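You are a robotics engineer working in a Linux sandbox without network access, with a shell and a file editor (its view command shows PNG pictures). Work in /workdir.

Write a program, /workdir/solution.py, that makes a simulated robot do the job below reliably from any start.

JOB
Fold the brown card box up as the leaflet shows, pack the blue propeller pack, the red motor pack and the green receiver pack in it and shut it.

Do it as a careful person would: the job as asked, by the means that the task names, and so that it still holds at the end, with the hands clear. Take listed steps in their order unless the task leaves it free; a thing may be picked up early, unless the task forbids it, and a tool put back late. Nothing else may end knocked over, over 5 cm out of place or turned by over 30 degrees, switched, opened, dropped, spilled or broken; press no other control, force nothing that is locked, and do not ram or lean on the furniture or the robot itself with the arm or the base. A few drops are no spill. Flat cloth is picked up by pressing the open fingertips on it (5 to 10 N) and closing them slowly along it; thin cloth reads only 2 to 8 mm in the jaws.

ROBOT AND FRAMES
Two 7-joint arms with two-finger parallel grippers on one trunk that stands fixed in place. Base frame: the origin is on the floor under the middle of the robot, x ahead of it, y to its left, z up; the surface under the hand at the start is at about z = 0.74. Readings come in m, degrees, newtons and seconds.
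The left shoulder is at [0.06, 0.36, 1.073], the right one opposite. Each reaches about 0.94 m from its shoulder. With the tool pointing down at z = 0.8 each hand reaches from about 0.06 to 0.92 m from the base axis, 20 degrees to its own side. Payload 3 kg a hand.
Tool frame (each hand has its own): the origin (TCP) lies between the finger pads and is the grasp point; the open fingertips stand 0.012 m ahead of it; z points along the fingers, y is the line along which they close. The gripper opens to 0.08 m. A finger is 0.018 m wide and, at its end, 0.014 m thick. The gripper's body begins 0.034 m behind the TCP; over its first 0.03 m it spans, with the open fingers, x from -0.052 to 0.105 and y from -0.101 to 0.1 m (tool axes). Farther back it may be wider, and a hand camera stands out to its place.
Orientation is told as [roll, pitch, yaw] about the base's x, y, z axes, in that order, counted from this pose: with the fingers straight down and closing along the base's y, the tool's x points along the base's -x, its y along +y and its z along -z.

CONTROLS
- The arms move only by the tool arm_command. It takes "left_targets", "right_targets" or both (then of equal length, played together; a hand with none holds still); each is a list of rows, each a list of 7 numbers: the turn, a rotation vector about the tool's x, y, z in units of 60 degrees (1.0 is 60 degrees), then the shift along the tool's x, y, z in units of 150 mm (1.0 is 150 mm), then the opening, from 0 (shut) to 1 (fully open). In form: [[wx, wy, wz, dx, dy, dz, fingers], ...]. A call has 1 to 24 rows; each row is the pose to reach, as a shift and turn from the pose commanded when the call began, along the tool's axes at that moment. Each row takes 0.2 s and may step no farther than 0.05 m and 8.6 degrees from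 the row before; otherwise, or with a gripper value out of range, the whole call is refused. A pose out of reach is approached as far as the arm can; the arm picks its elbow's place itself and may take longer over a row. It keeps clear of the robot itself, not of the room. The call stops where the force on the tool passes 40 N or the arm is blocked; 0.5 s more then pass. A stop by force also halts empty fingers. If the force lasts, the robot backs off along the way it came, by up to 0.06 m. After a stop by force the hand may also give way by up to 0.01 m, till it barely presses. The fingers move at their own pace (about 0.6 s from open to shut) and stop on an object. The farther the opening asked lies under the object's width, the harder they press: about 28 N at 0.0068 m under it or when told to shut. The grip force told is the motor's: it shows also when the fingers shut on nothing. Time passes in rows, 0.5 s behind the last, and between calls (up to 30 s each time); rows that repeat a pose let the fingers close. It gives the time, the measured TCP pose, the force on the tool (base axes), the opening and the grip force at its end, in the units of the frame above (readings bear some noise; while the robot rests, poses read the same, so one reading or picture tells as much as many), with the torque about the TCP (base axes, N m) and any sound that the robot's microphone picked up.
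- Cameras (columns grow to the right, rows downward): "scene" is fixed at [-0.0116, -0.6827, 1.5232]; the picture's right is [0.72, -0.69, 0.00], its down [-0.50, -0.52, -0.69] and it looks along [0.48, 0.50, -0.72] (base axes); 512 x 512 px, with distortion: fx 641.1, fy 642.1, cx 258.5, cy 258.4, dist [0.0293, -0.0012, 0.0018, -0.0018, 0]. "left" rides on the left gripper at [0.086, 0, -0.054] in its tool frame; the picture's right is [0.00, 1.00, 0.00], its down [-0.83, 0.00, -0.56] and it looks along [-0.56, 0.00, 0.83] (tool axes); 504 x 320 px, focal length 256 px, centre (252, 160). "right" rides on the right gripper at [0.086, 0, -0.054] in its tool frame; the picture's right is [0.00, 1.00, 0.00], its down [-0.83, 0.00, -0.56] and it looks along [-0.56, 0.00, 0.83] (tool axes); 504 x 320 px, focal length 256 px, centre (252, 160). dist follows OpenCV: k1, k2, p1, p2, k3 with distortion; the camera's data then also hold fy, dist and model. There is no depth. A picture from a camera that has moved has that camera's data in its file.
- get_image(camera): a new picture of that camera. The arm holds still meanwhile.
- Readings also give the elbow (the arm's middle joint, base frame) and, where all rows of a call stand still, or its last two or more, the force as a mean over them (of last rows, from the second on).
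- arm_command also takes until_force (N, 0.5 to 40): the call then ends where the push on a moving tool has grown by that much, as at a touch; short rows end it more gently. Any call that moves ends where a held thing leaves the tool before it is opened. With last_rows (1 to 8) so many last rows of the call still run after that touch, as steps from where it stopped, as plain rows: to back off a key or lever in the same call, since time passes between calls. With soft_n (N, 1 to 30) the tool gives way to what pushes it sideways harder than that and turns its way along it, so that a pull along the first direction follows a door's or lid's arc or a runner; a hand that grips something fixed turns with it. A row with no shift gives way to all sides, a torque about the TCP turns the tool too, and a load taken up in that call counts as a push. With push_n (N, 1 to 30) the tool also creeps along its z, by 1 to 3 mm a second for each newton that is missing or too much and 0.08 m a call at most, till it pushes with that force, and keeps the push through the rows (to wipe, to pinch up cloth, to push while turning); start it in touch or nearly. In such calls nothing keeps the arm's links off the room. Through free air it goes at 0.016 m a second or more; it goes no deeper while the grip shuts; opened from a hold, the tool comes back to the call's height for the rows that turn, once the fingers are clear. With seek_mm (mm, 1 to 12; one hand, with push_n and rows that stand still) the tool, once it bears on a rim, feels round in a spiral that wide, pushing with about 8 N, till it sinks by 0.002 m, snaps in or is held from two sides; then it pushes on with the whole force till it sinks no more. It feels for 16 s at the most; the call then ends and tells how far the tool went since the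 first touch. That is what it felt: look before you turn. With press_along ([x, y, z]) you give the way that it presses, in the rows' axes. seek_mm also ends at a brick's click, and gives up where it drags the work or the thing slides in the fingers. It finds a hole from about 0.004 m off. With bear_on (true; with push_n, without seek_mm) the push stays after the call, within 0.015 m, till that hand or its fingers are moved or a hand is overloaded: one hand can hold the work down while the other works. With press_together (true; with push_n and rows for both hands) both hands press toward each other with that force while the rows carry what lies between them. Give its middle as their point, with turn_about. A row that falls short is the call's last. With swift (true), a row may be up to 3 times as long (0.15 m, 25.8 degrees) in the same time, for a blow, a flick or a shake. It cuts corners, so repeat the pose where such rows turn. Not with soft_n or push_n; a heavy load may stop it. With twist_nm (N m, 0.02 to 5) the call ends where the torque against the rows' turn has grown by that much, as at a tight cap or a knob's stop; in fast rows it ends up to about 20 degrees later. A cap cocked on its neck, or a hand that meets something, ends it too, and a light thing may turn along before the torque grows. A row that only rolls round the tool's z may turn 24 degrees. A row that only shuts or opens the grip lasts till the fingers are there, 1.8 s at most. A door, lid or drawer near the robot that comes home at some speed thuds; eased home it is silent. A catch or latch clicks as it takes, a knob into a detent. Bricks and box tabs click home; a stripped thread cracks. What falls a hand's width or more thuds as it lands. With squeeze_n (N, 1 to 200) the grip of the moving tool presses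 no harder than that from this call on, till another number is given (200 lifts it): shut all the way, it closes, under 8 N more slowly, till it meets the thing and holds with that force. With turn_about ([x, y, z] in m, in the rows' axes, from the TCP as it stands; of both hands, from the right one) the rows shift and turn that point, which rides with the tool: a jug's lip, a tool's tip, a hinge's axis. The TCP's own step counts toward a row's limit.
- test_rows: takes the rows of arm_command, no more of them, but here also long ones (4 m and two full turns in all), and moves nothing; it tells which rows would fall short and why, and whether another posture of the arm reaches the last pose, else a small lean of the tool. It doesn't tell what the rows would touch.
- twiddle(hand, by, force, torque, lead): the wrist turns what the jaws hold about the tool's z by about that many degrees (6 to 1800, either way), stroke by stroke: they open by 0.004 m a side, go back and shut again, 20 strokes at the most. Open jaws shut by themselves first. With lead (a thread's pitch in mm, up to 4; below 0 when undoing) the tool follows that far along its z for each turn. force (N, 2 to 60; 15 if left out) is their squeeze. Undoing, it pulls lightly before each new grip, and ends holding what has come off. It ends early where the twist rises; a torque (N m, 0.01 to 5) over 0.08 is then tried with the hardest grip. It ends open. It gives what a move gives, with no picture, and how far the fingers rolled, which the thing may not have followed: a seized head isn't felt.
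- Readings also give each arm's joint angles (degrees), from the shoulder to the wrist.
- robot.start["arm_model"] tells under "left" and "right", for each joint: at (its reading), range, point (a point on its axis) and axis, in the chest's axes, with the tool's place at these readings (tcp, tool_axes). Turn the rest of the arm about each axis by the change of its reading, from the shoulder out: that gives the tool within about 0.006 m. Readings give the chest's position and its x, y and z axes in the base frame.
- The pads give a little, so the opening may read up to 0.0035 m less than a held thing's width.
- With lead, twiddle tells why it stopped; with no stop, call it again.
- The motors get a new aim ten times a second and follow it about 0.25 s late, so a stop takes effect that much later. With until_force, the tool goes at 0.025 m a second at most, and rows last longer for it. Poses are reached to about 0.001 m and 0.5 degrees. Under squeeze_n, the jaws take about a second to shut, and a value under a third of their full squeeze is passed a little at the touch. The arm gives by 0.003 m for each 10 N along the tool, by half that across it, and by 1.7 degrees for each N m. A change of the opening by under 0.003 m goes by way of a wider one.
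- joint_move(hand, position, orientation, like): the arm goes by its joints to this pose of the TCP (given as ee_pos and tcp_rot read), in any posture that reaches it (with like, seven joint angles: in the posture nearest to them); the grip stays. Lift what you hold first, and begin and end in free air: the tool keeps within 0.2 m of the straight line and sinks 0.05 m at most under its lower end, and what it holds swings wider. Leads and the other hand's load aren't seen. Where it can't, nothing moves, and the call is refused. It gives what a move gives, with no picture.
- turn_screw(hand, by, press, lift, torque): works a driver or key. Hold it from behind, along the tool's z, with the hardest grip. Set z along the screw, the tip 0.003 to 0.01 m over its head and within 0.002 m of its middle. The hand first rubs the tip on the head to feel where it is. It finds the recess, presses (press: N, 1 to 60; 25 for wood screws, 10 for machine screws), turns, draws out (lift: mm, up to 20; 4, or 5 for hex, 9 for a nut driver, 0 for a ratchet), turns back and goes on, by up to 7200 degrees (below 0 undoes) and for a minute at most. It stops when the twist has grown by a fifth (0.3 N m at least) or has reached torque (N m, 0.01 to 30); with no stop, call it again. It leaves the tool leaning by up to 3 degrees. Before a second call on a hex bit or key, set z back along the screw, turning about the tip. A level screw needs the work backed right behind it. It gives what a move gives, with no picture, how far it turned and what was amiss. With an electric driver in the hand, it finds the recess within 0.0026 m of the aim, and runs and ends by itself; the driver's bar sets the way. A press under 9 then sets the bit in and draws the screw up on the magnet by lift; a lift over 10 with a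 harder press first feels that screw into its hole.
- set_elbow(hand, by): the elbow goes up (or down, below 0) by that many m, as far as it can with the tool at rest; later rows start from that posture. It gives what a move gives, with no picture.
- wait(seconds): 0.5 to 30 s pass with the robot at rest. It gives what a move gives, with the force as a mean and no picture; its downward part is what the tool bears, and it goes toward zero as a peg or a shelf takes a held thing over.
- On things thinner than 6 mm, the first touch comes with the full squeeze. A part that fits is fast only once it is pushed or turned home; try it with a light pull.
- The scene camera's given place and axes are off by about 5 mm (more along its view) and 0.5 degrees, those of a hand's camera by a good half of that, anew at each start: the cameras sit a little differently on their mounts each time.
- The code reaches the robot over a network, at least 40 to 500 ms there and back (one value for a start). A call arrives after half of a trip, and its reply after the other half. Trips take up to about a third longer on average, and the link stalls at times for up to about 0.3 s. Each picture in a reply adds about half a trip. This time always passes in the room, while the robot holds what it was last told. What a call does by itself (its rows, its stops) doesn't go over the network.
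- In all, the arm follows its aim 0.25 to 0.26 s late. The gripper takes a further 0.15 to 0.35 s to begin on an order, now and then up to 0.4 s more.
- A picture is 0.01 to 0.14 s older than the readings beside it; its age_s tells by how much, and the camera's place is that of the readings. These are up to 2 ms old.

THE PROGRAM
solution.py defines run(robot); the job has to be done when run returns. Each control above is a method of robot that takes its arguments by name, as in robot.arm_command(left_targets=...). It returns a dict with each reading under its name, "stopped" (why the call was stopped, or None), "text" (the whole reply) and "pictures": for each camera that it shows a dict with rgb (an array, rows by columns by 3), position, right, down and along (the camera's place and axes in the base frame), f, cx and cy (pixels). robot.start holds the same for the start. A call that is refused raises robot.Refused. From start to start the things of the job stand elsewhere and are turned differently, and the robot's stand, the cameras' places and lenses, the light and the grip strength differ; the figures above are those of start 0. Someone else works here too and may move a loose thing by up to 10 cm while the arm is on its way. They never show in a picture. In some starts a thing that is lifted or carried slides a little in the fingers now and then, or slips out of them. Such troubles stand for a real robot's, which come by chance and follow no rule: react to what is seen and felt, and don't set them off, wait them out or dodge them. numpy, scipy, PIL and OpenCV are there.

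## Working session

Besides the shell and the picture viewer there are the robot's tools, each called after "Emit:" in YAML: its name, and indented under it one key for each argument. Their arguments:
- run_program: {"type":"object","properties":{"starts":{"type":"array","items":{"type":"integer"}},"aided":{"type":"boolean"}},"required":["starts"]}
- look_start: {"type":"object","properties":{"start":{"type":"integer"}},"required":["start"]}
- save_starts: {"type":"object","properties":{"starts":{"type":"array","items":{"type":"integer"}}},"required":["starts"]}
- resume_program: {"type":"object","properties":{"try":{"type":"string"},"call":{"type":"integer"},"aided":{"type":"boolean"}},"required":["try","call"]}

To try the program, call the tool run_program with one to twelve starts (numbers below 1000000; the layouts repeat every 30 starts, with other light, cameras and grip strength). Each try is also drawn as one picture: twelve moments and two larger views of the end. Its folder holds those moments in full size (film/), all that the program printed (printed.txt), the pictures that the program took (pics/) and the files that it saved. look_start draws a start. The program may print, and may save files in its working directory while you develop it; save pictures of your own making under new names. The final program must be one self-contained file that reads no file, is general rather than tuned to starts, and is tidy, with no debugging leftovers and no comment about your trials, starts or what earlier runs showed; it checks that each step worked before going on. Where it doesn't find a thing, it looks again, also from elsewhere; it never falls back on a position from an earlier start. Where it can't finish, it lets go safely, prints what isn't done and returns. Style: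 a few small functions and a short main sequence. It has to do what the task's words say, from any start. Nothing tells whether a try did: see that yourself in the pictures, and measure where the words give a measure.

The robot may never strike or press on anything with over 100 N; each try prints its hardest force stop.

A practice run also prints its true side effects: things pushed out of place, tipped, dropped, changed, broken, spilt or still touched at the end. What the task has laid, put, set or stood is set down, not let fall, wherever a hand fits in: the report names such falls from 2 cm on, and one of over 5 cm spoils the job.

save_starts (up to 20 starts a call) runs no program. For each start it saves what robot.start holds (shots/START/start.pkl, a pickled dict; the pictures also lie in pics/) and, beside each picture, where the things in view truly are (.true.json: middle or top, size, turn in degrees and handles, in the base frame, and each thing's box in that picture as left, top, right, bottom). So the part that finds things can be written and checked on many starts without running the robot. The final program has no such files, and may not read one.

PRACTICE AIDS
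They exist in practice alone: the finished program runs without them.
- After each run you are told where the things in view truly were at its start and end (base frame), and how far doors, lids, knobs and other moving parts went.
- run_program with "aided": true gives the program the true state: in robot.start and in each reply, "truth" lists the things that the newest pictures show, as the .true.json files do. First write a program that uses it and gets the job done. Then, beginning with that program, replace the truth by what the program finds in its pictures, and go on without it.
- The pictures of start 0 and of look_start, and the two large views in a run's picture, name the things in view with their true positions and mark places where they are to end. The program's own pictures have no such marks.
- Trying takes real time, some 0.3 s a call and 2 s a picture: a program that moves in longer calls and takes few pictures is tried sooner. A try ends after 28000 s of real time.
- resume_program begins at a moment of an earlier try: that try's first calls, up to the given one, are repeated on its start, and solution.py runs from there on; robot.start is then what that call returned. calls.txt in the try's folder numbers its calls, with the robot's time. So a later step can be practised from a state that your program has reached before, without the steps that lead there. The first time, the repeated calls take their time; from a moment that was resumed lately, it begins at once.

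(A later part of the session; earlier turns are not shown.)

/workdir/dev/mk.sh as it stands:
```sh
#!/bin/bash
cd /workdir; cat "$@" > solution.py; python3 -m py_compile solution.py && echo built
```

```bash
cd /workdir; cat src/main.py src/debug.py; cat mk.sh dev/mkres.sh dev/tr.sh dev/c.sh
```

```text
# ---------------------------------------------------------------- packing

GRIP_Z, CARRY_Z = 10, 76
GRIPPER = vec(*[(x, y, -34) for x in (-30, 30) for y in (-102, -50, 50, 102)], (-52, 0, -70), (105, -20, -40), (105, 20, -40))
Hold = namedtuple("Hold", "shift turn width rise lean", defaults=[0])


def outline(spot):
    """Points over the rectangle that something covers on the table."""
    return vec(*[spot.point(x * spot.size[0], y * spot.size[1]) for x, y in product(np.linspace(-0.5, 0.5, 5), repeat=2)])


def distances(points, spot):
    """How far each point lies outside of that rectangle."""
    return (np.abs(spot.local(points)[:, :2]) - np.divide(spot.size[:2], 2)).max(axis=1)


def inside(box, margin=0):
    return box.sub(0, -2, 0, vec(140, 160) - margin)


def hand_at(spot, hold):
    return spot.sub(hold.shift, 0, hold.turn, (18, hold.width + 46))


def room(eyes, pack, spot, hold):
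    """How much room the left hand has when it holds the pack so at that spot."""
    hand = hand_at(spot, hold)
    if not -150 < (hand.yaw + 180) % 360 - 180 < 66:
        return -100
    pose = hand.tip(0, 0, GRIP_Z + hold.rise)
    x, y, z = eyes.leaflet.local(pose.place + GRIPPER @ pose.axes.T).T
    taken = np.vstack([outline(hand), outline(spot)])
    walls = distances(outline(hand), inside(eyes.box))
    return min(np.maximum(0.5 * z - 0.866 * x, np.abs(y) - LEAFLET / 2).min(), TABLE_BACK - x.max(),
               np.linalg.norm(pose.place[:2] - SHOULDER["left"]) - 295, max(walls.min(), 4 - walls.max(), 4 * (GRIP_Z + hold.rise - WALL)),
               *[10 + distances(taken, at).min() for other, at in eyes.packs.items() if other != pack])


def best_hold(eyes, pack):
    spot = eyes.packs[pack]
    length, width, top = spot.size
    highest = top - (20 if top > WALL else 25)
    rises = {part: np.clip(top - 20 - (0.4 - part) * polar(pack.size[0], spot.slope)[1], top - 48, highest).clip(0) for part in (0, -0.25, 0.25)}
    holds = [Hold(part * length, turn, width, rise, polar(min(spot.slope, 20), turn)[0]) for part, rise in rises.items() for turn in (0, 180)]
    holds += [Hold(0, turn, length, rises[0]) for turn in (90, -90) if length < 60 and spot.slope < 10]
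    return max(holds, key=lambda hold: min(20, room(eyes, pack, spot, hold)) - abs(hold.shift) / 4 - hold.width / 8
               - 8 * eyes.hindered[pack, hold.shift, hold.width])


def holds_it(arms, hold):
    return abs(arms.pose("left").gap - hold.width) < 7


def find_pack(arms, eyes, pack):
    """Looks for a pack from high over several parts of the table."""
    beside = max(60, eyes.leaflet.origin[1] + 300 - eyes.box.origin[1])
    for x, y, yaw, lean in ((20, beside, 0, 10), (20, beside, 0, 24), (20, 60, 0, 20), (20, beside + 70, 0, 14), (100, 90, ACROSS["left"], 0)):
        view = work_line(eyes).tip(x, y, 250 - x / 2, yaw, 80, (lean, 0))
        arms.go("left", raised(arms.aim["left"], CARRY_Z + 20), level(view, CARRY_Z + 60), view, rest=1)
        if eyes.see_pack(pack):
            return
    if not eyes.see_leaning(pack):
        raise Trouble(f"the {pack.name} was not found")


def come_over(arms, eyes, pack):
    """Comes over a pack and looks whether it is still there."""
    for _ in range(4):
        spot = eyes.packs[pack]
        over = hand_at(spot, best_hold(eyes, pack)).tip(0, 0, max(CARRY_Z, spot.size[2] + 20), gap=80)
        arms.go("left", raised(arms.aim["left"], CARRY_Z), drawn_in(eyes.box, over), over, rest=1)
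        if not eyes.see_pack(pack):
            find_pack(arms, eyes, pack)
        if np.linalg.norm(eyes.packs[pack].origin - spot.origin) < 15:
            return
    raise Trouble(f"the {pack.name} does not keep its place")


def drag(arms, eyes, pack):
    """Presses lightly on a pack that lies too near the tray's walls for the fingers, and draws it away from them."""
    start, top = eyes.box.local(eyes.packs[pack].origin)[:2], eyes.packs[pack].size[2]
    beyond = np.abs(start) > (SIDE_X, WALL_Y)
    way = 30 * np.sign(start) * beyond if beyond.any() else (0, -15) - start
    arms.go("left", eyes.box.tip(*start, max(CARRY_Z, top + 20)), rest=4)
    arms.move(left=[eyes.box.tip(*start, GRIP_Z, pace=4)], rest=1, until_force=4)
    arms.go("left", arms.shifted("left", (0, 0, GIVE * (arms.force("left")[2] - 5))), rest=1)
    arms.move(left=[arms.shifted("left", eyes.box.axes @ (*way, 0), pace=4)], rest=1, push_n=4)


def pick(arms, eyes, pack):
    """Grips the pack under the hand and lifts it."""
    hold = best_hold(eyes, pack)
    hand, gap = hand_at(eyes.packs[pack], hold), hold.width + np.clip(room(eyes, pack, eyes.packs[pack], hold), 8, 14)
    arms.go("left", *[hand.tip(0, 0, z + hold.rise, gap=gap, pace=pace) for z, pace in ((CARRY_Z, 40), (62, 10))], rest=1)
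    if arms.move(left=[hand.tip(0, 0, GRIP_Z + hold.rise, gap=gap, pace=5)], rest=1, until_force=10):
        eyes.hindered[pack, hold.shift, hold.width] += 1
        raise Trouble(f"the fingers met something on their way round the {pack.name}")
    arms.grip("left", 0)
    if holds_it(arms, hold):
        arms.go("left", level(arms.aim["left"], 36 + hold.rise)._replace(pace=10))
    if not holds_it(arms, hold):
        raise Trouble(f"the {pack.name} is not in the fingers")
    return hold


def set_down(arms, eyes, pack, hold, spot, height):
    """Carries the held pack at `height` to the spot, lowers it till it stands, lets go and looks where it is."""
    def at(z, pace):
        return hand_at(spot, hold).tip(0, 0, z, lean=(hold.lean, 0), pace=pace)

    arms.go("left", raised(arms.aim["left"], height + hold.rise)._replace(pace=20), at(height + hold.rise, 25), rest=1)
    if not holds_it(arms, hold):
        raise Trouble(f"the {pack.name} slipped out of the fingers")
    arms.move(left=[at(GRIP_Z + 14 + hold.rise, 10), at(GRIP_Z - 2, 3)], rest=1, until_force=6)
    arms.grip("left", hold.width + 7)
    arms.go("left", raised(arms.aim["left"], CARRY_Z)._replace(pace=20))
    if not eyes.see_pack(pack):
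        find_pack(arms, eyes, pack)


def free_berths(eyes, pack):
    """The pack's berths at which the other packs leave room for it and the fingers."""
    others = np.vstack([outline(spot) for other, spot in eyes.packs.items() if other != pack])
    return [berth for berth in pack.berths if distances(others, eyes.box.sub(*berth, 0, vec(*pack.size) + (0, 36, 0))).min() > 0]


def on_floor(eyes, pack):
    """Whether the pack lies on the tray's floor, clear of the lid's wings and flap."""
    spot = eyes.packs[pack]
    return spot.slope < 10 and spot.size[2] < 45 and distances(outline(spot), inside(eyes.box, (13, 10))).max() < 0


def stowed(eyes, pack):
    return on_floor(eyes, pack) and all(on_floor(eyes, later) or free_berths(eyes, later) for later in PACKS[PACKS.index(pack) + 1:])


def stow(arms, eyes, pack):
    """Lays a pack in a berth; a long one that had to be taken by its ends is first laid beside the tray, for a new grip."""
    arms.go("right", eyes.box.tip(40, -350, HIGH + 45, 0, 80, (24, -10)))
    come_over(arms, eyes, pack)
    spot, hindered = eyes.packs[pack], sum(count for (each, *_), count in eyes.hindered.items() if each == pack)
    if distances(outline(spot), inside(eyes.box)).min() < 35 and room(eyes, pack, spot, best_hold(eyes, pack)) < 3 + 6 * hindered:
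        return drag(arms, eyes, pack)
    hold = pick(arms, eyes, pack)
    x, y, yaw = (*(free_berths(eyes, pack) or pack.berths)[0], 0) if hold.width < 50 else (20, 138, ACROSS["left"])
    set_down(arms, eyes, pack, hold, eyes.box.sub(x, y, yaw - hold.turn, eyes.packs[pack].size), CARRY_Z)


def in_the_way(spot, lane):
    return any(distances(outline(spot), part).min() < 0 for part in lane)


def put_aside(arms, eyes, pack, lane):
    """Moves a pack to a free spot beside the leaflet where each pack can still be gripped."""
    def ease(spot):
        eyes.packs[pack] = spot
        return sum(min(17, room(eyes, each, at, hold if each == pack else best_hold(eyes, each))) for each, at in eyes.packs.items())

    come_over(arms, eyes, pack)
    hold, start = pick(arms, eyes, pack), eyes.packs[pack]
    spots = [eyes.leaflet.sub(x, y, yaw - hold.turn, start.size)
             for yaw, x, y in product((-90, 0), range(50, -121, -10), range(280, 381, 10))]
    spots = [spot for spot in spots if not in_the_way(spot, lane) and eyes.leaflet.local(outline(spot))[:, 1].max() < TABLE_LEFT]
    eyes.packs[pack] = max(spots, key=ease, default=start)
    set_down(arms, eyes, pack, hold, eyes.packs[pack], CARRY_Z if eyes.box.fold["far side"] > STARTED else 42)


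def clear_lane(arms, eyes, goal, parts):
    """Tells whether the box's way to `goal` is free, or else moves a pack out of it; `parts` are the room that the box needs."""
    way = ((eyes.box.toward(goal, 0.5), 44), (goal, 0))
    lane = [frame.sub(0, 0, 0, np.subtract(part, less)) for frame, less in way for part in parts]
    for pack in sorted(PACKS, key=lambda pack: -eyes.packs[pack].origin[0]):
        if in_the_way(eyes.packs[pack], lane):
            put_aside(arms, eyes, pack, lane)
            return False
    return True


# ---------------------------------------------------------------- the job

BLANK_ROOM, TRAY_ROOM = ((275, 312), (205, 456)), ((190, 256),)


def work_line(eyes):
    """The box's place brought onto the line, in front of the leaflet, along which the hands have room all round it."""
    return Frame(eyes.leaflet.origin[0] - 188, eyes.box.origin[1], 0)


def blank_goal(eyes):
    """Where both arms reach all round the blank, and it needs the least room from the packs."""
    x = work_line(eyes).origin[0]
    corners = np.vstack([outline(spot) for spot in eyes.packs.values()])
    free = min(corners[np.abs(corners[:, 0] - x) < 105, 1], default=1000) - 234
    return Frame(x, max(np.interp(x, (366, 414, 464, 514), (-90, -150, -180, -160)), min(eyes.box.origin[1], free, -20)), 0)


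def blank_error(eyes):
    goal = blank_goal(eyes)
    return max(abs(goal.local(eyes.box.point(0, y))[0]) for y in (158, -325)), goal.local(eyes.box.origin)[1]


def blank_placed(eyes):
    (across, along), slack = blank_error(eyes), 3 if eyes.box.fold["far side"] > STARTED else 1
    return eyes.box.fold["front wall"] > 20 or (across < 7 * slack and -12 * slack < along < 8 * slack)


def place_blank(arms, eyes):
    box, goal, (across, along) = eyes.box, blank_goal(eyes), blank_error(eyes)
    if not clear_lane(arms, eyes, goal, BLANK_ROOM):
        return
    if across < 20 and along < -12:
        shove_blank(arms, box, -along)
    else:
        square_blank(arms, box, goal.sub(0, min(along, 0)))


def tray_goal(eyes):
    """Where both arms reach the lid."""
    x = work_line(eyes).origin[0]
    return Frame(x, max(np.interp(x, (380, 410, 464, 514), (15, -85, -60, -20)), eyes.box.origin[1]), 0)


def lid_lifted(eyes):
    return eyes.box.fold["back wall"] + 0.8 * eyes.box.fold["lid"] > 7


def tray_placed(eyes):
    error = max(np.linalg.norm(tray_goal(eyes).local(eyes.box.point(0, y)) - (0, y, 0)) for y in (0, -300))
    return eyes.box.fold["flap"] > 35 or error < (30 if lid_lifted(eyes) else 14)


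def place_tray(arms, eyes):
    goal = tray_goal(eyes)
    if clear_lane(arms, eyes, goal, TRAY_ROOM):
        slide(arms, eyes.box, goal)


def shut(arms, eyes):
    swing_lid(arms, eyes.box)
    if not eyes.see_box({"back wall": 91, "lid": 61}, ["left"]):
        raise Trouble("the box was not seen with its lid ajar")
    tuck_flap(arms, eyes.box)


Step = namedtuple("Step", "name act done expect tries", defaults=[{}, 4])


def folding(act, args, least, expect):
    """A step that is done once the first panel in `expect` stands at that angle at least."""
    panel = next(iter(expect))
    return Step(f"fold the {panel} to {expect[panel]} degrees", lambda arms, eyes: act(arms, eyes.box, *args),
                lambda eyes: eyes.box.fold[panel] > least, expect)


TRAY = [Step("lay the blank straight", place_blank, blank_placed, tries=12),
        *[folding(start_side, [side], STARTED, {f"{name} side": 19}) for side, name in SIDES],
        *[folding(fold_side, [side], 50, {f"{name} side": 63}) for side, name in SIDES],
        *[folding(fold_ear, [side, end], 60, {f"{name} {part} ear": 90}) for end, part in ENDS for side, name in SIDES[::-1]],
        folding(raise_front, [], 21, {"front wall": 33, "wall top": 17, "inner wall": 4})]
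LOCK = [Step("lock the front wall", lambda arms, eyes: lock_front(arms, eyes.box), lambda eyes: eyes.arms.clicks > 1 and eyes.box.fold["front wall"] > 82,
             {"front wall": 90, "wall top": 85, "inner wall": 95, "far side": 90, "near side": 90}, 2)]
COVER = [Step("draw the tray along", place_tray, tray_placed, tries=7),
         Step("turn up the flap's edge", lambda arms, eyes: start_flap(arms, eyes.box),
              lambda eyes: eyes.box.fold["flap"] > STARTED or lid_lifted(eyes), {"flap": 20}),
         Step("lift the lid", lambda arms, eyes: lift_lid(arms, eyes.box), lid_lifted, {"back wall": 9, "lid": 3}),
         folding(raise_back, [], 18, {"back wall": 32, "lid": 3, "flap": 8}),
         *[folding(start_wing, [side], STARTED, {f"{name} wing": 19, "back wall": 28}) for side, name in SIDES],
         *[folding(fold_wing, [side], 70, {f"{name} wing": 90, "flap": 8, "back wall": 24}) for side, name in SIDES],
         folding(fold_flap, [], 35, {"flap": 56, "back wall": 30})]
PACKING = [Step(f"pack the {pack.name}", partial(stow, pack=pack), partial(stowed, pack=pack), tries=7) for pack in PACKS]
SHUTTING = [Step("shut the lid", shut, lambda eyes: eyes.box.fold["lid"] > 82, {"back wall": 88, "lid": 91, "flap": 87})]


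def let_go(arms):
    """Sets down a pack that is still held, and opens the fingers a little where they hold something."""
    if arms.aim["left"].gap == 0 and arms.pose("left").gap > 14:
        arms.move(left=[level(arms.aim["left"], GRIP_Z - 2)._replace(pace=8)], until_force=6)
    for hand in HANDS:
        gap = arms.pose(hand).gap
        arms.move(**{hand: [arms.shifted(hand, gap=min(80, gap + 14) if gap > 0.8 else 0)]}, rest=1, squeeze_n=200)


def stand_back(arms, eyes, lid_up=False, higher=0):
    """Brings the hands to where their cameras see the whole box."""
    line, (height, view) = work_line(eyes), (HIGH + 20, HIGH + 45) if lid_up else (CLEAR, HIGH)
    try:
        travel(arms, line, height, **{hand: line.tip(22, LANE[hand], view + higher, 0, 80, (24, 0)) for hand in HANDS})
    finally:
        for hand in HANDS:
            if fingertips(arms.pose(hand))[2] > TABLE + HIGH - 20:
                arms.unwind(hand)


def look_over(arms, eyes, expect):
    """Stands back and looks at the box, if need be again and from higher up."""
    for higher in (0, 10, 70, 130):
        try:
            stand_back(arms, eyes, lid_lifted(eyes) or "back wall" in expect, higher)
            if eyes.see_box(expect):
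                return
        except Trouble as trouble:
            print(f"While standing back: {trouble}")
    raise Trouble("the box was not found")


def work(arms, eyes, steps):
    """Does the first step that is not done yet and looks at the outcome, unless it was felt, till all are done."""
    tries = Counter()
    while step := next((step for step in steps if not step.done(eyes)), None):
        tries[step.name] += 1
        if tries[step.name] > step.tries:
            raise Trouble(f"could not {step.name}")
        try:
            felt = step.act(arms, eyes)
        except Trouble as trouble:
            print(f"While trying to {step.name}: {trouble}")
            felt = let_go(arms)
        eyes.believe(eyes.folded(step.expect if felt else {}))
        look_over(arms, eyes, {} if felt else step.expect)


def survey(arms, eyes):
    """Finds the things from high up, and then views the blank from two more ways with each hand to set the cameras right."""
    for y in (-60, -10, -110, -60):
        high = {hand: Frame(390, y, 0).tip(0, 1.15 * LANE[hand], 290, 0, 80, (20, 0)) for hand in HANDS}
        arms.both(**{hand: [arms.shifted(hand, (420 - arms.aim[hand].place[0], 0, 0)), high[hand]] for hand in HANDS}, rest=1)
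        if not eyes.find_things(views := eyes.views()):
            continue
        arms.both(**{hand: [work_line(eyes).tip(25, LANE[hand], HIGH - 30, ACROSS[hand], 80)] for hand in HANDS}, rest=1)
        views += eyes.views()
        stand_back(arms, eyes)
        if eyes.find_things(views + eyes.views()):
            break
    else:
        raise Trouble("the blank and the leaflet were not found")
    for pack in PACKS:
        if pack not in eyes.packs:
            find_pack(arms, eyes, pack)


def run(robot):
    arms = Arms(robot)
    eyes = Eyes(arms)
    to_do = {"fold up the tray": TRAY, "lock the front wall": LOCK, "crease the lid": COVER, "pack the packs": PACKING, "shut the box": SHUTTING}
    try:
        survey(arms, eyes)
        for name in list(to_do):
            work(arms, eyes, to_do[name])
            del to_do[name]
        print("The box is folded, packed and shut.")
    except (Trouble, robot.Refused) as trouble:
        let_go(arms)
        arms.move(**{hand: [raised(arms.aim[hand], CLEAR + 30)] for hand in HANDS})
        print(f"Stopped: {trouble}. Not done: {', '.join(to_do)}.")

# ================= practice layer
import sys,builtins
def print(*a): builtins.print(*a,file=sys.stdout if "mock" in sys.argv[0] else open("log.txt","a"))
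np.set_printoptions(precision=1,suppress=True,linewidth=220)
class Spy:
    def __init__(s,robot):
        s.r=robot; s.Refused=robot.Refused; s.start=robot.start; s.truth={}; s.lately=set(); s.fresh=set(); s.n=0; s.eyes=None; s.last=robot.start; s.quiet=False; s.take(robot.start)
    def take(s,rep):
        if 'left_ee_pos' in rep: s.last=rep
        t=rep.get('truth')
        if t:
            if isinstance(t,dict): t=t.get('things',t)
            s.fresh={rename(x['name'].replace('brown card box ','')) for x in t}; s.lately|=s.fresh
            for x in t: s.truth[rename(x['name'].replace('brown card box ',''))]=x
        return rep
    def __getattr__(s,name):
        f=getattr(s.r,name)
        def call(**kw):
            rep=s.take(f(**kw)); s.n+=1
            if not s.quiet: s.show(name,kw,rep)
            return rep
        return call
    def ang(s): return ' '.join(ab(k)+'=%.0f'%v['now'] for k,v in s.truth.items() if 'now' in v and abs(v['now'])>0.9 and k in s.fresh and 'switch' not in k and not ('ear' in k.split()[-1] and 87<v['now']<93)) if s.truth else ''
    def show(s,name,kw,rep):
        fr=sys._getframe(2)
        while fr.f_code.co_name in('move','go','look','both','each','play','views','<lambda>','<dictcomp>','<listcomp>'): fr=fr.f_back
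        B=s.eyes.box if s.eyes else Frame(0,0,0); r=s.last; o=f"[{s.n}] {fr.f_code.co_name}:{fr.f_lineno}"
        open('joints.txt','a').write(repr((s.n,r['left_joint angles'],r['right_joint angles'],'meet the other' in rep['text'],'leant' in rep['text']))+'\n')
        if name=='get_image':
            import json
            open('views.jsonl','a').write(json.dumps(dict(n=s.n,cam=kw['camera'],truth=rep.get('truth'),tag=getattr(s,'tag',None),hands={k:r[k] for k in r if k.endswith(('ee_pos','tcp_rot','gripper_width'))}))+'\n'); return
        for h in HANDS:
            R=turn('xyz',r[h+'_tcp_rot'])@DOWN; p=1000*vec(*r[h+'_ee_pos'])+12*R[:,2]; f=B.axes.T@vec(*r.get(h+'_mean force',r[h+'_ft_force']))
            if h+'_targets' in kw or kw.get('hand')==h: o+=f" {h[0].upper()}{B.local(p)} g{1000*r[h+'_gripper_width']:.1f}/{r[h+'_gripper_force']:.0f} F{np.round(f).astype(int)}"
            elif np.linalg.norm(f)>2.5: o+=f" {h[0]}F{np.round(f).astype(int)}"
        if 'brown card box' in s.truth:
            t=s.truth['brown card box']; o+=f" b{np.round(B.local(1000*vec(*t['centre']))-(0,0,1.5)).astype(int)}{(t['yaw']-B.yaw)%360-180:.0f}"+(f" t{t['tilt']}" if t['tilt'] else '')
        extra=[l for l in rep['text'].split('\n') if not l.startswith(('left_','right_','chest','clock','stops so far','left joints','right joints'))]
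        print(o,s.ang(),[e[:160] for e in extra if e] or '')
    def true_pose(s):
        T={k:s.truth[k] for k in s.lately}
        M={'brown card box':(0,0),'far side':(71.5,0),'near side':(-71.5,0),'front wall':(0,86.5),'back wall':(0,-86.5)}
        if abs(T.get('back wall',{'now':9})['now'])<3: M['lid']=(0,-137.5)
        if abs(T.get('front wall',{'now':9})['now'])<3: M['wall top']=(0,137.5)
        k=[n for n in M if n in T]
        if len(k)<3: return np.full(3,np.nan)
        A=np.array([complex(*M[n]) for n in k]); B=1000*np.array([complex(*T[n].get('pivot',T[n]['centre'])[:2]) for n in k])
        a=np.angle(np.sum((B-B.mean())*np.conj(A-A.mean()))); c=B.mean()-A.mean()*np.exp(1j*a)
        return np.array([c.real,c.imag,np.degrees(a)])
def rename(k): return k.replace('left','far').replace('right','near').replace('lid wing','wing').replace('lid flap','flap')
def ab(k): return ''.join(w[0] for w in k.replace('front wall','F W').split())
_refine,_Eyes,_run=refine,Eyes,run
FITS=[]
def refine(*a):
    r=_refine(*a); FITS.append(round(r[2],2)); return r
class Eyes(_Eyes):
    def __init__(s,arms): super().__init__(arms); s.spy=arms.robot; s.spy.eyes=s; s.spy.tag=('cal',{})
    def note(s,what,ok,expect={}):
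        P=s.spy; T={k:P.truth[k] for k in P.lately}
        o=[f"{ab(k)}{a:.0f}"+(f"/{T[k]['now']:.0f}" if k in T else '') for k,a in s.box.fold.items() if k in expect or k in T and abs(T[k]['now']-a)>6]
        o+=[f"{p.name[0].upper()}{np.round(s.box.local(f.origin)[:2]).astype(int)}"+(f"!{e}" if p.name in T and np.abs(e:=f.origin[:2]-1000*vec(*T[p.name]['centre'][:2])).max()>3 else '')+('T' if f.size!=p.size else '') for p,f in s.packs.items()]
        print(f'SEE[{P.n}]',what,ok,*FITS,s.shape[:3],'err',s.shape[:3]-P.true_pose(),*o); FITS.clear(); P.lately=set()
        open('state.txt','a').write(repr((P.n,s.shape.round(2).tolist(),s.mounts.round(3).tolist(),s.leaflet and s.leaflet.origin[:2].tolist(),{p.name:(*f.origin[:2].tolist(),float(f.yaw),f.size) for p,f in s.packs.items()}))+'\n')
        return ok
    def views(s,*a): s.spy.lately=set(); return super().views(*a)
    def find_things(s,v): return s.note('find',super().find_things(v))
    def see_box(s,e,*a): s.spy.tag=('box',e); return s.note('box',super().see_box(e,*a),e)
    def see_pack(s,p): s.spy.tag=('pack',p.name); return s.note(p.name.split()[0],super().see_pack(p))
    def see_leaning(s,p):
        ok=super().see_leaning(p); f=s.packs[p]; t=s.spy.truth[p.name]
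        print('LEAN',ok,s.box.local(f.origin)[:2],round(f.yaw),np.array(f.size),round(f.slope),'true',s.box.local(1000*vec(*t['centre'])),t['yaw'],t['tilt'],t['foot_top_z']); return ok
def run(robot): _run(Spy(robot))
def resumed(robot,state):
    arms=Arms(Spy(robot)); eyes=Eyes(arms); _,shape,mounts,leaf,packs=state
    eyes.believe(np.array(shape)); eyes.mounts=np.array(mounts); eyes.leaflet=Frame(*leaf,0); eyes.packs={p:Frame(*packs[p.name]) for p in PACKS}
    return arms,eyes
#!/bin/bash
cd /workdir/src; cat motion.py fold.py vision.py main.py debug.py "$@" > ../solution.py; python3 -m py_compile ../solution.py && echo built
mkres(){ # run_start call body
 ( echo "STATE=$(grep "^($2," runs/$1/state.txt | tail -1)"; echo "def run(robot):"; echo "    arms,eyes=resumed(robot,STATE); arms.clicks=2"; echo "$3" | sed 's/^/    /' ) > /tmp/probe.py; ./mk.sh /tmp/probe.py; }
# troubles of a run
for d in /workdir/runs/$1_*; do echo "== $(basename $d)"; grep -n "^While\|^Not done\|^The \|Error" $d/log.txt | sed 's/While trying to //' | cut -c1-${2:-170}; grep -A12 Traceback $d/printed.txt | tail -4; done
bash /workdir/dev/g.sh $1 $2 "${3:-.}" 400 | sed -E 's/ (fs|FW|ns|wt|iw|nbe|fbe)=-?[0-9]+//g; s/; the commanded.*//; s/\(the readings.*//; s/ B\[.*//; s/\[.stopped in row/stop/' | cut -c1-${4:-150}
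```

```bash
cd /workdir; cat src/motion.py; sed -n 1,200p src/vision.py
```

```text
"""Fold a card mailer box, pack three packs in it and shut it.

Lengths are in mm and angles in degrees.  The box's own frame has its origin on the table under the
middle of the base, x across the box (away from the robot), y toward the front wall and z up.
"""
import re
from collections import Counter, namedtuple
from contextlib import suppress
from functools import partial
from itertools import product

import cv2
import numpy as np
from scipy.ndimage import gaussian_filter1d
from scipy.spatial.transform import Rotation

HANDS = ("left", "right")
DOWN = np.diag([-1.0, 1.0, -1.0])
TABLE, CLEAR = 740.0, 90.0
ARM_GIVE = np.array([0.15, 0.15, 0.3])
Pose = namedtuple("Pose", "place axes gap pace", defaults=[40.0])


class Trouble(Exception):
    """A step did not come out as it should."""


def vec(*values):
    return np.array(values, float)


def turn(axis, angle):
    return Rotation.from_euler(axis, angle, degrees=True).as_matrix()


def polar(radius, angle):
    return radius * vec(np.cos(np.radians(angle)), np.sin(np.radians(angle)))


# ---------------------------------------------------------------- arms

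class Arms:
    """Moves the hands through poses given in the base frame."""

    def __init__(self, robot):
        self.robot, self.reading, self.clicks = robot, robot.start, 0
        self.aim = {hand: self.pose(hand) for hand in HANDS}

    def note(self, reading):
        self.reading = reading
        self.clicks += reading["text"].count("click")

    def pose(self, hand):
        r = self.reading
        return Pose(1000 * vec(*r[hand + "_ee_pos"]), turn("xyz", r[hand + "_tcp_rot"]) @ DOWN,
                    float(np.clip(1000 * r[hand + "_gripper_width"], 0, 80)))

    def force(self, hand):
        return vec(*self.reading.get(hand + "_mean force", self.reading[hand + "_ft_force"]))

    def look(self, camera):
        return self.robot.get_image(camera=camera)["pictures"][camera]

    def between(self, paths):
        """Cuts the hands' ways into rows, so that both hands reach each of their poses together."""
        last, rows = {hand: self.aim[hand] for hand in paths}, {hand: [] for hand in paths}
        for index in range(max(map(len, paths.values()))):
            goals = {hand: path[min(index, len(path) - 1)] for hand, path in paths.items()}
            spins = {h: Rotation.from_matrix(last[h].axes.T @ goal.axes).as_rotvec() for h, goal in goals.items()}
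            count = max(max(1, np.linalg.norm(goal.place - last[h].place) / goal.pace, np.degrees(np.linalg.norm(spins[h])) / 8)
                        for h, goal in goals.items())
            for part in np.linspace(0, 1, int(np.ceil(count - 1e-6)) + 1)[1:]:
                for h, goal in goals.items():
                    rows[h].append(Pose(last[h].place + part * (goal.place - last[h].place),
                                        last[h].axes @ Rotation.from_rotvec(part * spins[h]).as_matrix(), goal.gap))
            last = goals
        return rows

    def row(self, hand, pose):
        start = self.aim[hand]
        spin = np.degrees(Rotation.from_matrix(start.axes.T @ pose.axes).as_rotvec())
        return [*(spin / 60).tolist(), *(start.axes.T @ (pose.place - start.place) / 150).tolist(), pose.gap / 80]

    def play(self, paths, limits):
        """Sends one call of rows and tells why it was stopped, if it was."""
        rows = {hand + "_targets": [self.row(hand, pose) for pose in path] for hand, path in paths.items()}
        self.note(self.robot.arm_command(**rows, **limits))
        self.aim.update({hand: path[-1] for hand, path in paths.items()})
        short = max(np.linalg.norm(self.pose(hand).place - self.aim[hand].place) for hand in paths) > 15
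        why = self.reading["stopped"] or ("out of reach" if short and "out of reach" in self.reading["text"] else None)
        if why:
            self.note(self.robot.wait(seconds=0.8))
        for hand in HANDS:
            pose, aim, force = self.pose(hand), self.aim[hand], self.force(hand)
            if why or np.linalg.norm(force) < 1.8 < np.linalg.norm(pose.place - aim.place):
                self.aim[hand] = Pose(pose.place - pose.axes @ (ARM_GIVE * (force @ pose.axes)), pose.axes, aim.gap)
        return why

    def move(self, rest=0, spare=2, **paths_and_limits):
        """Plays left=[poses] and right=[poses], each at its pace in mm a row, and tells why it was stopped, if it was.

        After a jolt that has passed, both hands take up their poses again and the move goes on.
        """
        limits = {k: v for k, v in paths_and_limits.items() if k not in HANDS}
        paths = self.between({h: p for h, p in paths_and_limits.items() if h in HANDS})
        paths = {h: p + p[-1:] * rest for h, p in paths.items()}
        for first in range(0, max(map(len, paths.values())), 24):
            before = {h: [self.aim[h]._replace(pace=3)] for h in HANDS}
            why = self.play({h: p[first:first + 24] for h, p in paths.items()}, limits)
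            if why and spare and re.search(r"held thing left|limit at 4. N", why):
                row = re.search(r"row (\d+)", why)
                reached = first + max(0, int(row[1]) - 2) if row else first
                again = {h: [p[reached]._replace(pace=3), *p[reached + 1:]] for h, p in paths.items()}
                return self.move(spare=spare - 1, **{**before, **again}, **limits)
            if why:
                return why
        return None

    def both(self, **paths_and_options):
        why = self.move(**paths_and_options)
        if why:
            raise Trouble(f"a move was stopped: {why}")

    def go(self, hand, *poses, **options):
        self.both(**{hand: poses}, **options)

    def shifted(self, hand, shift=(0, 0, 0), gap=None, pace=40):
        aim = self.aim[hand]
        return Pose(aim.place + shift, aim.axes, aim.gap if gap is None else gap, pace)

    def unwind(self, hand):
        """Brings an arm whose elbow has wandered to one side back to its first posture, with the hand where it is."""
        if abs(self.reading[hand + "_joint angles"][2]) > 45:
            with suppress(self.robot.Refused):
                self.note(self.robot.joint_move(hand=hand, position=self.reading[hand + "_ee_pos"], orientation=self.reading[hand + "_tcp_rot"],
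                                                like=self.robot.start[hand + "_joint angles"]))
                self.aim[hand] = self.pose(hand)

    def grip(self, hand, gap, squeeze=200):
        """Opens or shuts the fingers, waits till they are there or bear on something, and tells their opening."""
        for _ in range(3):
            self.go(hand, self.shifted(hand, gap=gap), rest=1, squeeze_n=squeeze)
            if abs(self.pose(hand).gap - gap) < 1.5 or (gap == 0 and self.reading[hand + "_gripper_force"] > 5):
                break
        return self.pose(hand).gap


class Frame:
    """A place and a turn on the table, with the size and slope of what lies there; poses of the fingertips are told in it."""

    def __init__(self, x, y, yaw, size=(0, 0, 0), slope=0):
        self.origin, self.yaw, self.axes, self.size, self.slope = vec(x, y, TABLE), yaw, turn("z", yaw), size, slope

    def point(self, x, y, z=0.0):
        return self.origin + self.axes @ (x, y, z)

    def local(self, points):
        return (points - self.origin) @ self.axes

    def sub(self, x, y, yaw=0, size=(0, 0, 0)):
        return Frame(*self.point(x, y)[:2], self.yaw + yaw, size)

    def toward(self, other, part):
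        return Frame(*(self.origin + part * (other.origin - self.origin))[:2], self.yaw + part * (other.yaw - self.yaw))

    def tip(self, x, y, z, yaw=0, gap=0, lean=(0, 0), at=(0, 0), pace=40):
        """The pose that puts the point `at` of the fingertips' plane there; the wrist leans toward +x, +y."""
        axes = self.axes @ turn("y", lean[0]) @ turn("x", -lean[1]) @ turn("z", yaw) @ DOWN
        return Pose(self.point(x, y, z) - axes @ (*at, 12), axes, gap, pace)


# ---------------------------------------------------------------- the box's shape

Panel = namedtuple("Panel", "parent pivot axis corners")


def mirrored(*half):
    return [*half, *[(-x, y) for x, y in half[::-1]]]


def cut_out():
    """The blank's panels as they lie flat, each with the crease that joins it to its parent."""
    def along(parent, y, *half):
        return Panel(parent, vec(0, y, CARD / 2), vec(np.sign(y), 0, 0), vec(*mirrored(*half)))

    lid, flap, top = -WALL_Y - WALL, -WALL_Y - WALL - LID, WALL_Y + WALL
    panels = {"base": along(None, 0, (SIDE_X, -WALL_Y), (SIDE_X, WALL_Y)),
              "front wall": along("base", WALL_Y, (72, WALL_Y), (72, top)),
              "wall top": along("front wall", top, (69, top), (69, INNER_Y)),
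              "inner wall": along("wall top", INNER_Y, (69, INNER_Y), (66, 193.6), (56, 193.6), (56, 196.6), (23, 196.6), (23, 193.6)),
              "back wall": along("base", -WALL_Y, (SIDE_X, -WALL_Y), (SIDE_X, lid)),
              "lid": along("back wall", lid, (68.4, lid), (68.4, flap)),
              "flap": along("lid", flap, (62.8, flap), (51, flap - FLAP))}
    wing = vec((WING_X, -144.5), (75, -147), (85, -153), (97, -168), (110.2, -191), (110.2, -277.8), (WING_X, -295))
    ear = vec((74.2, EAR_Y), (74.2, 142.5), (111, 142.5), (121, 122.5), (121, EAR_Y))
    wall = vec((SIDE_X, -84), (SIDE_X, 84), (SIDE_X + WALL, 84), (SIDE_X + WALL, -84))
    for side, name in SIDES:
        panels[f"{name} side"] = Panel("base", vec(side * SIDE_X, 0, CARD / 2), vec(0, -side, 0), wall * (side, 1))
        panels[f"{name} wing"] = Panel("lid", vec(side * WING_X, 0, CARD / 2), vec(0, -side, 0), wing * (side, 1))
        for end, part in ENDS:
            panels[f"{name} {part} ear"] = Panel(f"{name} side", vec(0, end * EAR_Y, CARD / 2), vec(end, 0, 0), ear * (side, end))
    return panels


PANELS = cut_out()
FOLDS = list(PANELS)[1:]


def placed(shape):
    """Each panel's axes and origin in the base frame, for a shape told as x, y, yaw and the angles of the folds."""
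    places = {"base": (turn("z", shape[2]), vec(*shape[:2], TABLE))}
    bends = Rotation.from_rotvec([np.radians(angle) * PANELS[name].axis for name, angle in zip(FOLDS, shape[3:])]).as_matrix()
    for name, bend in zip(FOLDS, bends):
        (axes, origin), pivot = places[PANELS[name].parent], PANELS[name].pivot
        places[name] = axes @ bend, origin + axes @ (pivot - bend @ pivot)
    return [np.array(part) for part in zip(*places.values())]


def rims():
    """Points along the panels' edges, each with its panel's number, its edge's way and the way out of the panel."""
    found = []
    for number, panel in enumerate(PANELS.values()):
        wound = np.sign(cv2.contourArea(np.float32(panel.corners), True))
        for start, end in zip(panel.corners, np.roll(panel.corners, -1, axis=0)):
            count, way = int(np.linalg.norm(end - start) / 5), (end - start) / np.linalg.norm(end - start)
            found += [(number, (*start + (end - start) * (k + 0.5) / count, CARD / 2), (*way, 0), (wound * way[1], -wound * way[0], 0))
                      for k in range(count if count > 1 else 0)]
    return [np.array(part) for part in zip(*found)]


def carried(places, panels, points):
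    """Where points of the flat blank are once their panels are so placed."""
    return np.einsum("nij,nj->ni", places[0][panels], points) + places[1][panels]


RIM_PANEL, RIM_POINT, RIM_WAY, RIM_OUT = rims()
FACES = [(number, np.c_[panel.corners, np.full(len(panel.corners), z)]) for number, panel in enumerate(PANELS.values()) for z in (0, CARD)]
CORNER, CORNER_PANEL = np.vstack([face for _, face in FACES]), np.concatenate([[number] * len(face) for number, face in FACES])
FACE_ENDS = np.cumsum([len(face) for _, face in FACES])[:-1]


# ---------------------------------------------------------------- seeing

Pack = namedtuple("Pack", "name size channel purity berths")
PACKS = (Pack("blue propeller pack", (84, 34, 18), 2, 0.27, ((0, -38),)),
         Pack("red motor pack", (44, 40, 20), 0, 0.5, ((33, 26), (33, -28))),
         Pack("green receiver pack", (58, 34, 17), 1, 0.2, ((-27, 26), (27, 26), (-27, -30), (27, -30))))
MID_REACH = 450, -120
CREEPING = "far side", "near side", "back wall", "flap"
FINGER_ROWS, FLAT, MOUNT_SPREAD = 215, np.zeros(len(FOLDS)), vec(3, 3, 6, 0.3, 0.3, 0.3, 0.4)


def over_table(tan, brightness, brown):
    """How much redder each pixel is than the table at the same brightness, and how much redder card is."""
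    def fit(offset, span):
        table = np.full(120, np.percentile(smooth, 6) + offset)
        for _ in range(6):
            above = smooth - table[at]
            card = above > span / 2
            span = np.clip((above @ card + 0.06) / (card.sum() + 1) - above @ ~card / ((~card).sum() + 1), 0.035, 0.08)
            table += gaussian_filter1d(np.bincount(at, above - span * card, 120), 1.5) / counts
        return np.abs(above - span * card).mean() - offset / 200, tan - table[levels], span

    levels = np.int32(20 * brightness)
    smooth, at = cv2.blur(tan, (5, 5))[brown][::7], levels[brown][::7]
    counts = gaussian_filter1d(np.bincount(at, minlength=120) + 1.0, 1.5)
    return min(fit(0.01, 0.06), fit(-0.01, 0.045), key=lambda result: result[0])[1:]


class View:
    """A hand camera's picture.  Card is told from the table by its redder tan; `card` is 1 on it and 0 off it."""

    def __init__(self, camera, picture, error):
        self.camera, self.rgb, self.focal = camera, np.asarray(picture["rgb"]), picture["f"]
        self.centre = vec(picture["cx"], picture["cy"]) - 0.5
        self.told = 1000 * vec(*picture["position"]), vec(picture["right"], picture["down"], picture["along"]).T
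        self.mount(error)
        red, green, blue = np.log(cv2.GaussianBlur(np.float32(self.rgb) + 2, (0, 0), 0.8)).transpose(2, 0, 1)
        warmth, tan = green - blue, red - 1.3 * green + 0.3 * blue
        warmth -= np.percentile(warmth, 70)
        brown = (np.abs(warmth) < 0.1) & (np.abs(tan - np.median(tan[np.abs(warmth) < 0.1])) < 0.12) & (self.rgb[..., 0] < 250)
        tan, span = over_table(tan, green, cv2.erode(np.uint8(brown), np.ones((9, 9))) > 0)
        self.warm = np.clip(0.5 + (warmth + 0.14) / 0.12, 0, 1)
        self.card = np.clip(tan / span, 0, 1) * self.warm
        hidden = (np.abs(tan) > 0.22) | (self.warm < 0.5) & (np.arange(len(tan)) > FINGER_ROWS)[:, None]
        self.seen = 1 - cv2.dilate(cv2.medianBlur(np.float32(hidden), 3), np.ones((5, 5)))
        self.votes = ((self.card - 0.5) * self.seen)[::2, ::2].copy()

    def mount(self, error):
        """Corrects the camera's place by a shift and a turn in its own axes."""
        place, axes = self.told
        self.place, self.axes = place + axes @ error[:3], axes @ Rotation.from_rotvec(np.radians(error[3:6])).as_matrix()

    def pixels(self, points):
        local = (points - self.place) @ self.axes
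        return self.centre + self.focal * local[..., :2] / np.maximum(local[..., 2:], 20)

    def on_plane(self, pixels, height):
        rays = np.c_[(pixels - self.centre) / self.focal, np.ones(len(pixels))] @ self.axes.T
        return (self.place + rays * (TABLE + height - self.place[2]) / rays[:, 2:])[:, :2]

    def silhouette(self, places, scale=1):
        mask = np.zeros(self.card[::scale, ::scale].shape, np.uint8)
        for corners in np.split(np.int32(16 / scale * self.pixels(carried(places, CORNER_PANEL, CORNER)) + 0.5), FACE_ENDS):
            cv2.fillPoly(mask, [corners], 1, shift=4)
        return mask


def sample(picture, pixels):
    return cv2.remap(np.float32(picture), np.float32(pixels), None, cv2.INTER_LINEAR)


def agreement(views, shape):
    """How much more card than other things the shape covers in the pictures."""
    places = placed(shape)
    return sum(view.votes[view.silhouette(places, 2) > 0].sum() for view in views)


def edges(view, shape, reach):
    """Pairs the points on the shape's silhouette with the card's edge in the picture; also tells how many there were to pair."""
    places = placed(shape)
    eye = np.einsum("nji,nj->ni", places[0][RIM_PANEL], view.place - carried(places, RIM_PANEL, RIM_POINT))
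    points = RIM_POINT - np.outer(np.sign((eye * RIM_OUT).sum(axis=1) * eye[:, 2]), (0, 0, CARD / 2))
    at, ahead = (view.pixels(carried(places, RIM_PANEL, points + shift)) for shift in (0, RIM_WAY))
    way = (ahead - at) / np.maximum(np.linalg.norm(ahead - at, axis=1, keepdims=True), 1e-6)
    across, steps = way[:, ::-1] * (1, -1), np.arange(-reach - 3, reach + 3.1, 0.5)
    mask = sample(view.silhouette(places), at[:, None] + across[:, None] * vec(-5, -2.2, 2.2, 5)[:, None]) > 0.5
    flip = mask[:, :2].all(axis=1) * 1.0 * ~mask[:, 2:].any(axis=1) - mask[:, 2:].all(axis=1) * 1.0 * ~mask[:, :2].any(axis=1)
    out = across * flip[:, None]
    line = at[:, None] + out[:, None] * steps[:, None]
    profile = gaussian_filter1d(np.mean([sample(view.card, line + k * way[:, None]) for k in (-1.5, 0, 1.5)], axis=0), 1.5, axis=1)
    fall = profile[:, :-10] - profile[:, 10:]
    best, rows = fall[:, 1:-1].argmax(axis=1) + 1, np.arange(len(at))
    weights = np.maximum(fall - 0.6 * fall[rows, best, None], 0) * (np.abs(np.arange(fall.shape[1]) - best[:, None]) < 6) + 1e-9
    found = at + out * (weights @ steps[5:-5] / weights.sum(axis=1))[:, None]
    visible = (flip != 0) & (sample(view.seen, line[:, 4:-4]).min(axis=1) > 0.9)
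    kept = visible & (fall[rows, best] > 0.33)
    return RIM_PANEL[kept], points[kept], found[kept], out[kept], visible.sum()


def refine(views, shape, mounts, fold_spread, mount_spread=0 * MOUNT_SPREAD):
    """Fits the shape, and the cameras' mounts if they have any spread, to the card's edges.

    Returns both, and the part of the silhouette that lies on an edge.
    """
    scale = np.r_[20, 20, 10, fold_spread, np.tile(mount_spread, len(HANDS))]
    start, free = np.r_[shape, mounts.ravel()], np.flatnonzero(scale)

    def unpack(change):
        values = start.copy()
        values[free] += change * scale[free]
        for view in views:
            view.mount(values[len(shape):].reshape(mounts.shape)[HANDS.index(view.camera)])
        return values[:len(shape)], values[len(shape):].reshape(mounts.shape)

    def misses(change):
        shape, mounts = unpack(change)
        places = placed(shape)
        return np.concatenate([((view.pixels(carried(places, panels, points)) - found) * out).sum(axis=1) + mounts[HANDS.index(view.camera), 6]
                               for view, (panels, points, found, out, _) in zip(views, pairs)])

    change = np.zeros(len(free))
    for reach, slack in ((8, 3), (4, 1.5), (3, 0.8), (2, 0.6)):
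        pairs = [edges(view, unpack(change)[0], reach) for view in views]
        for _ in range(2):
            miss = misses(change)
            slopes = np.stack([(misses(change + 0.01 * unit) - miss) / 0.01 for unit in np.eye(len(free))], axis=1)
            weighted = slopes.T / (1 + (miss / slack) ** 2) / 2
            change -= np.linalg.solve(weighted @ slopes + np.eye(len(free)), weighted @ miss + change)
    return *unpack(change), np.sum(np.abs(misses(change)) < 1.5) / max(40, sum(pair[-1] for pair in pairs))
```

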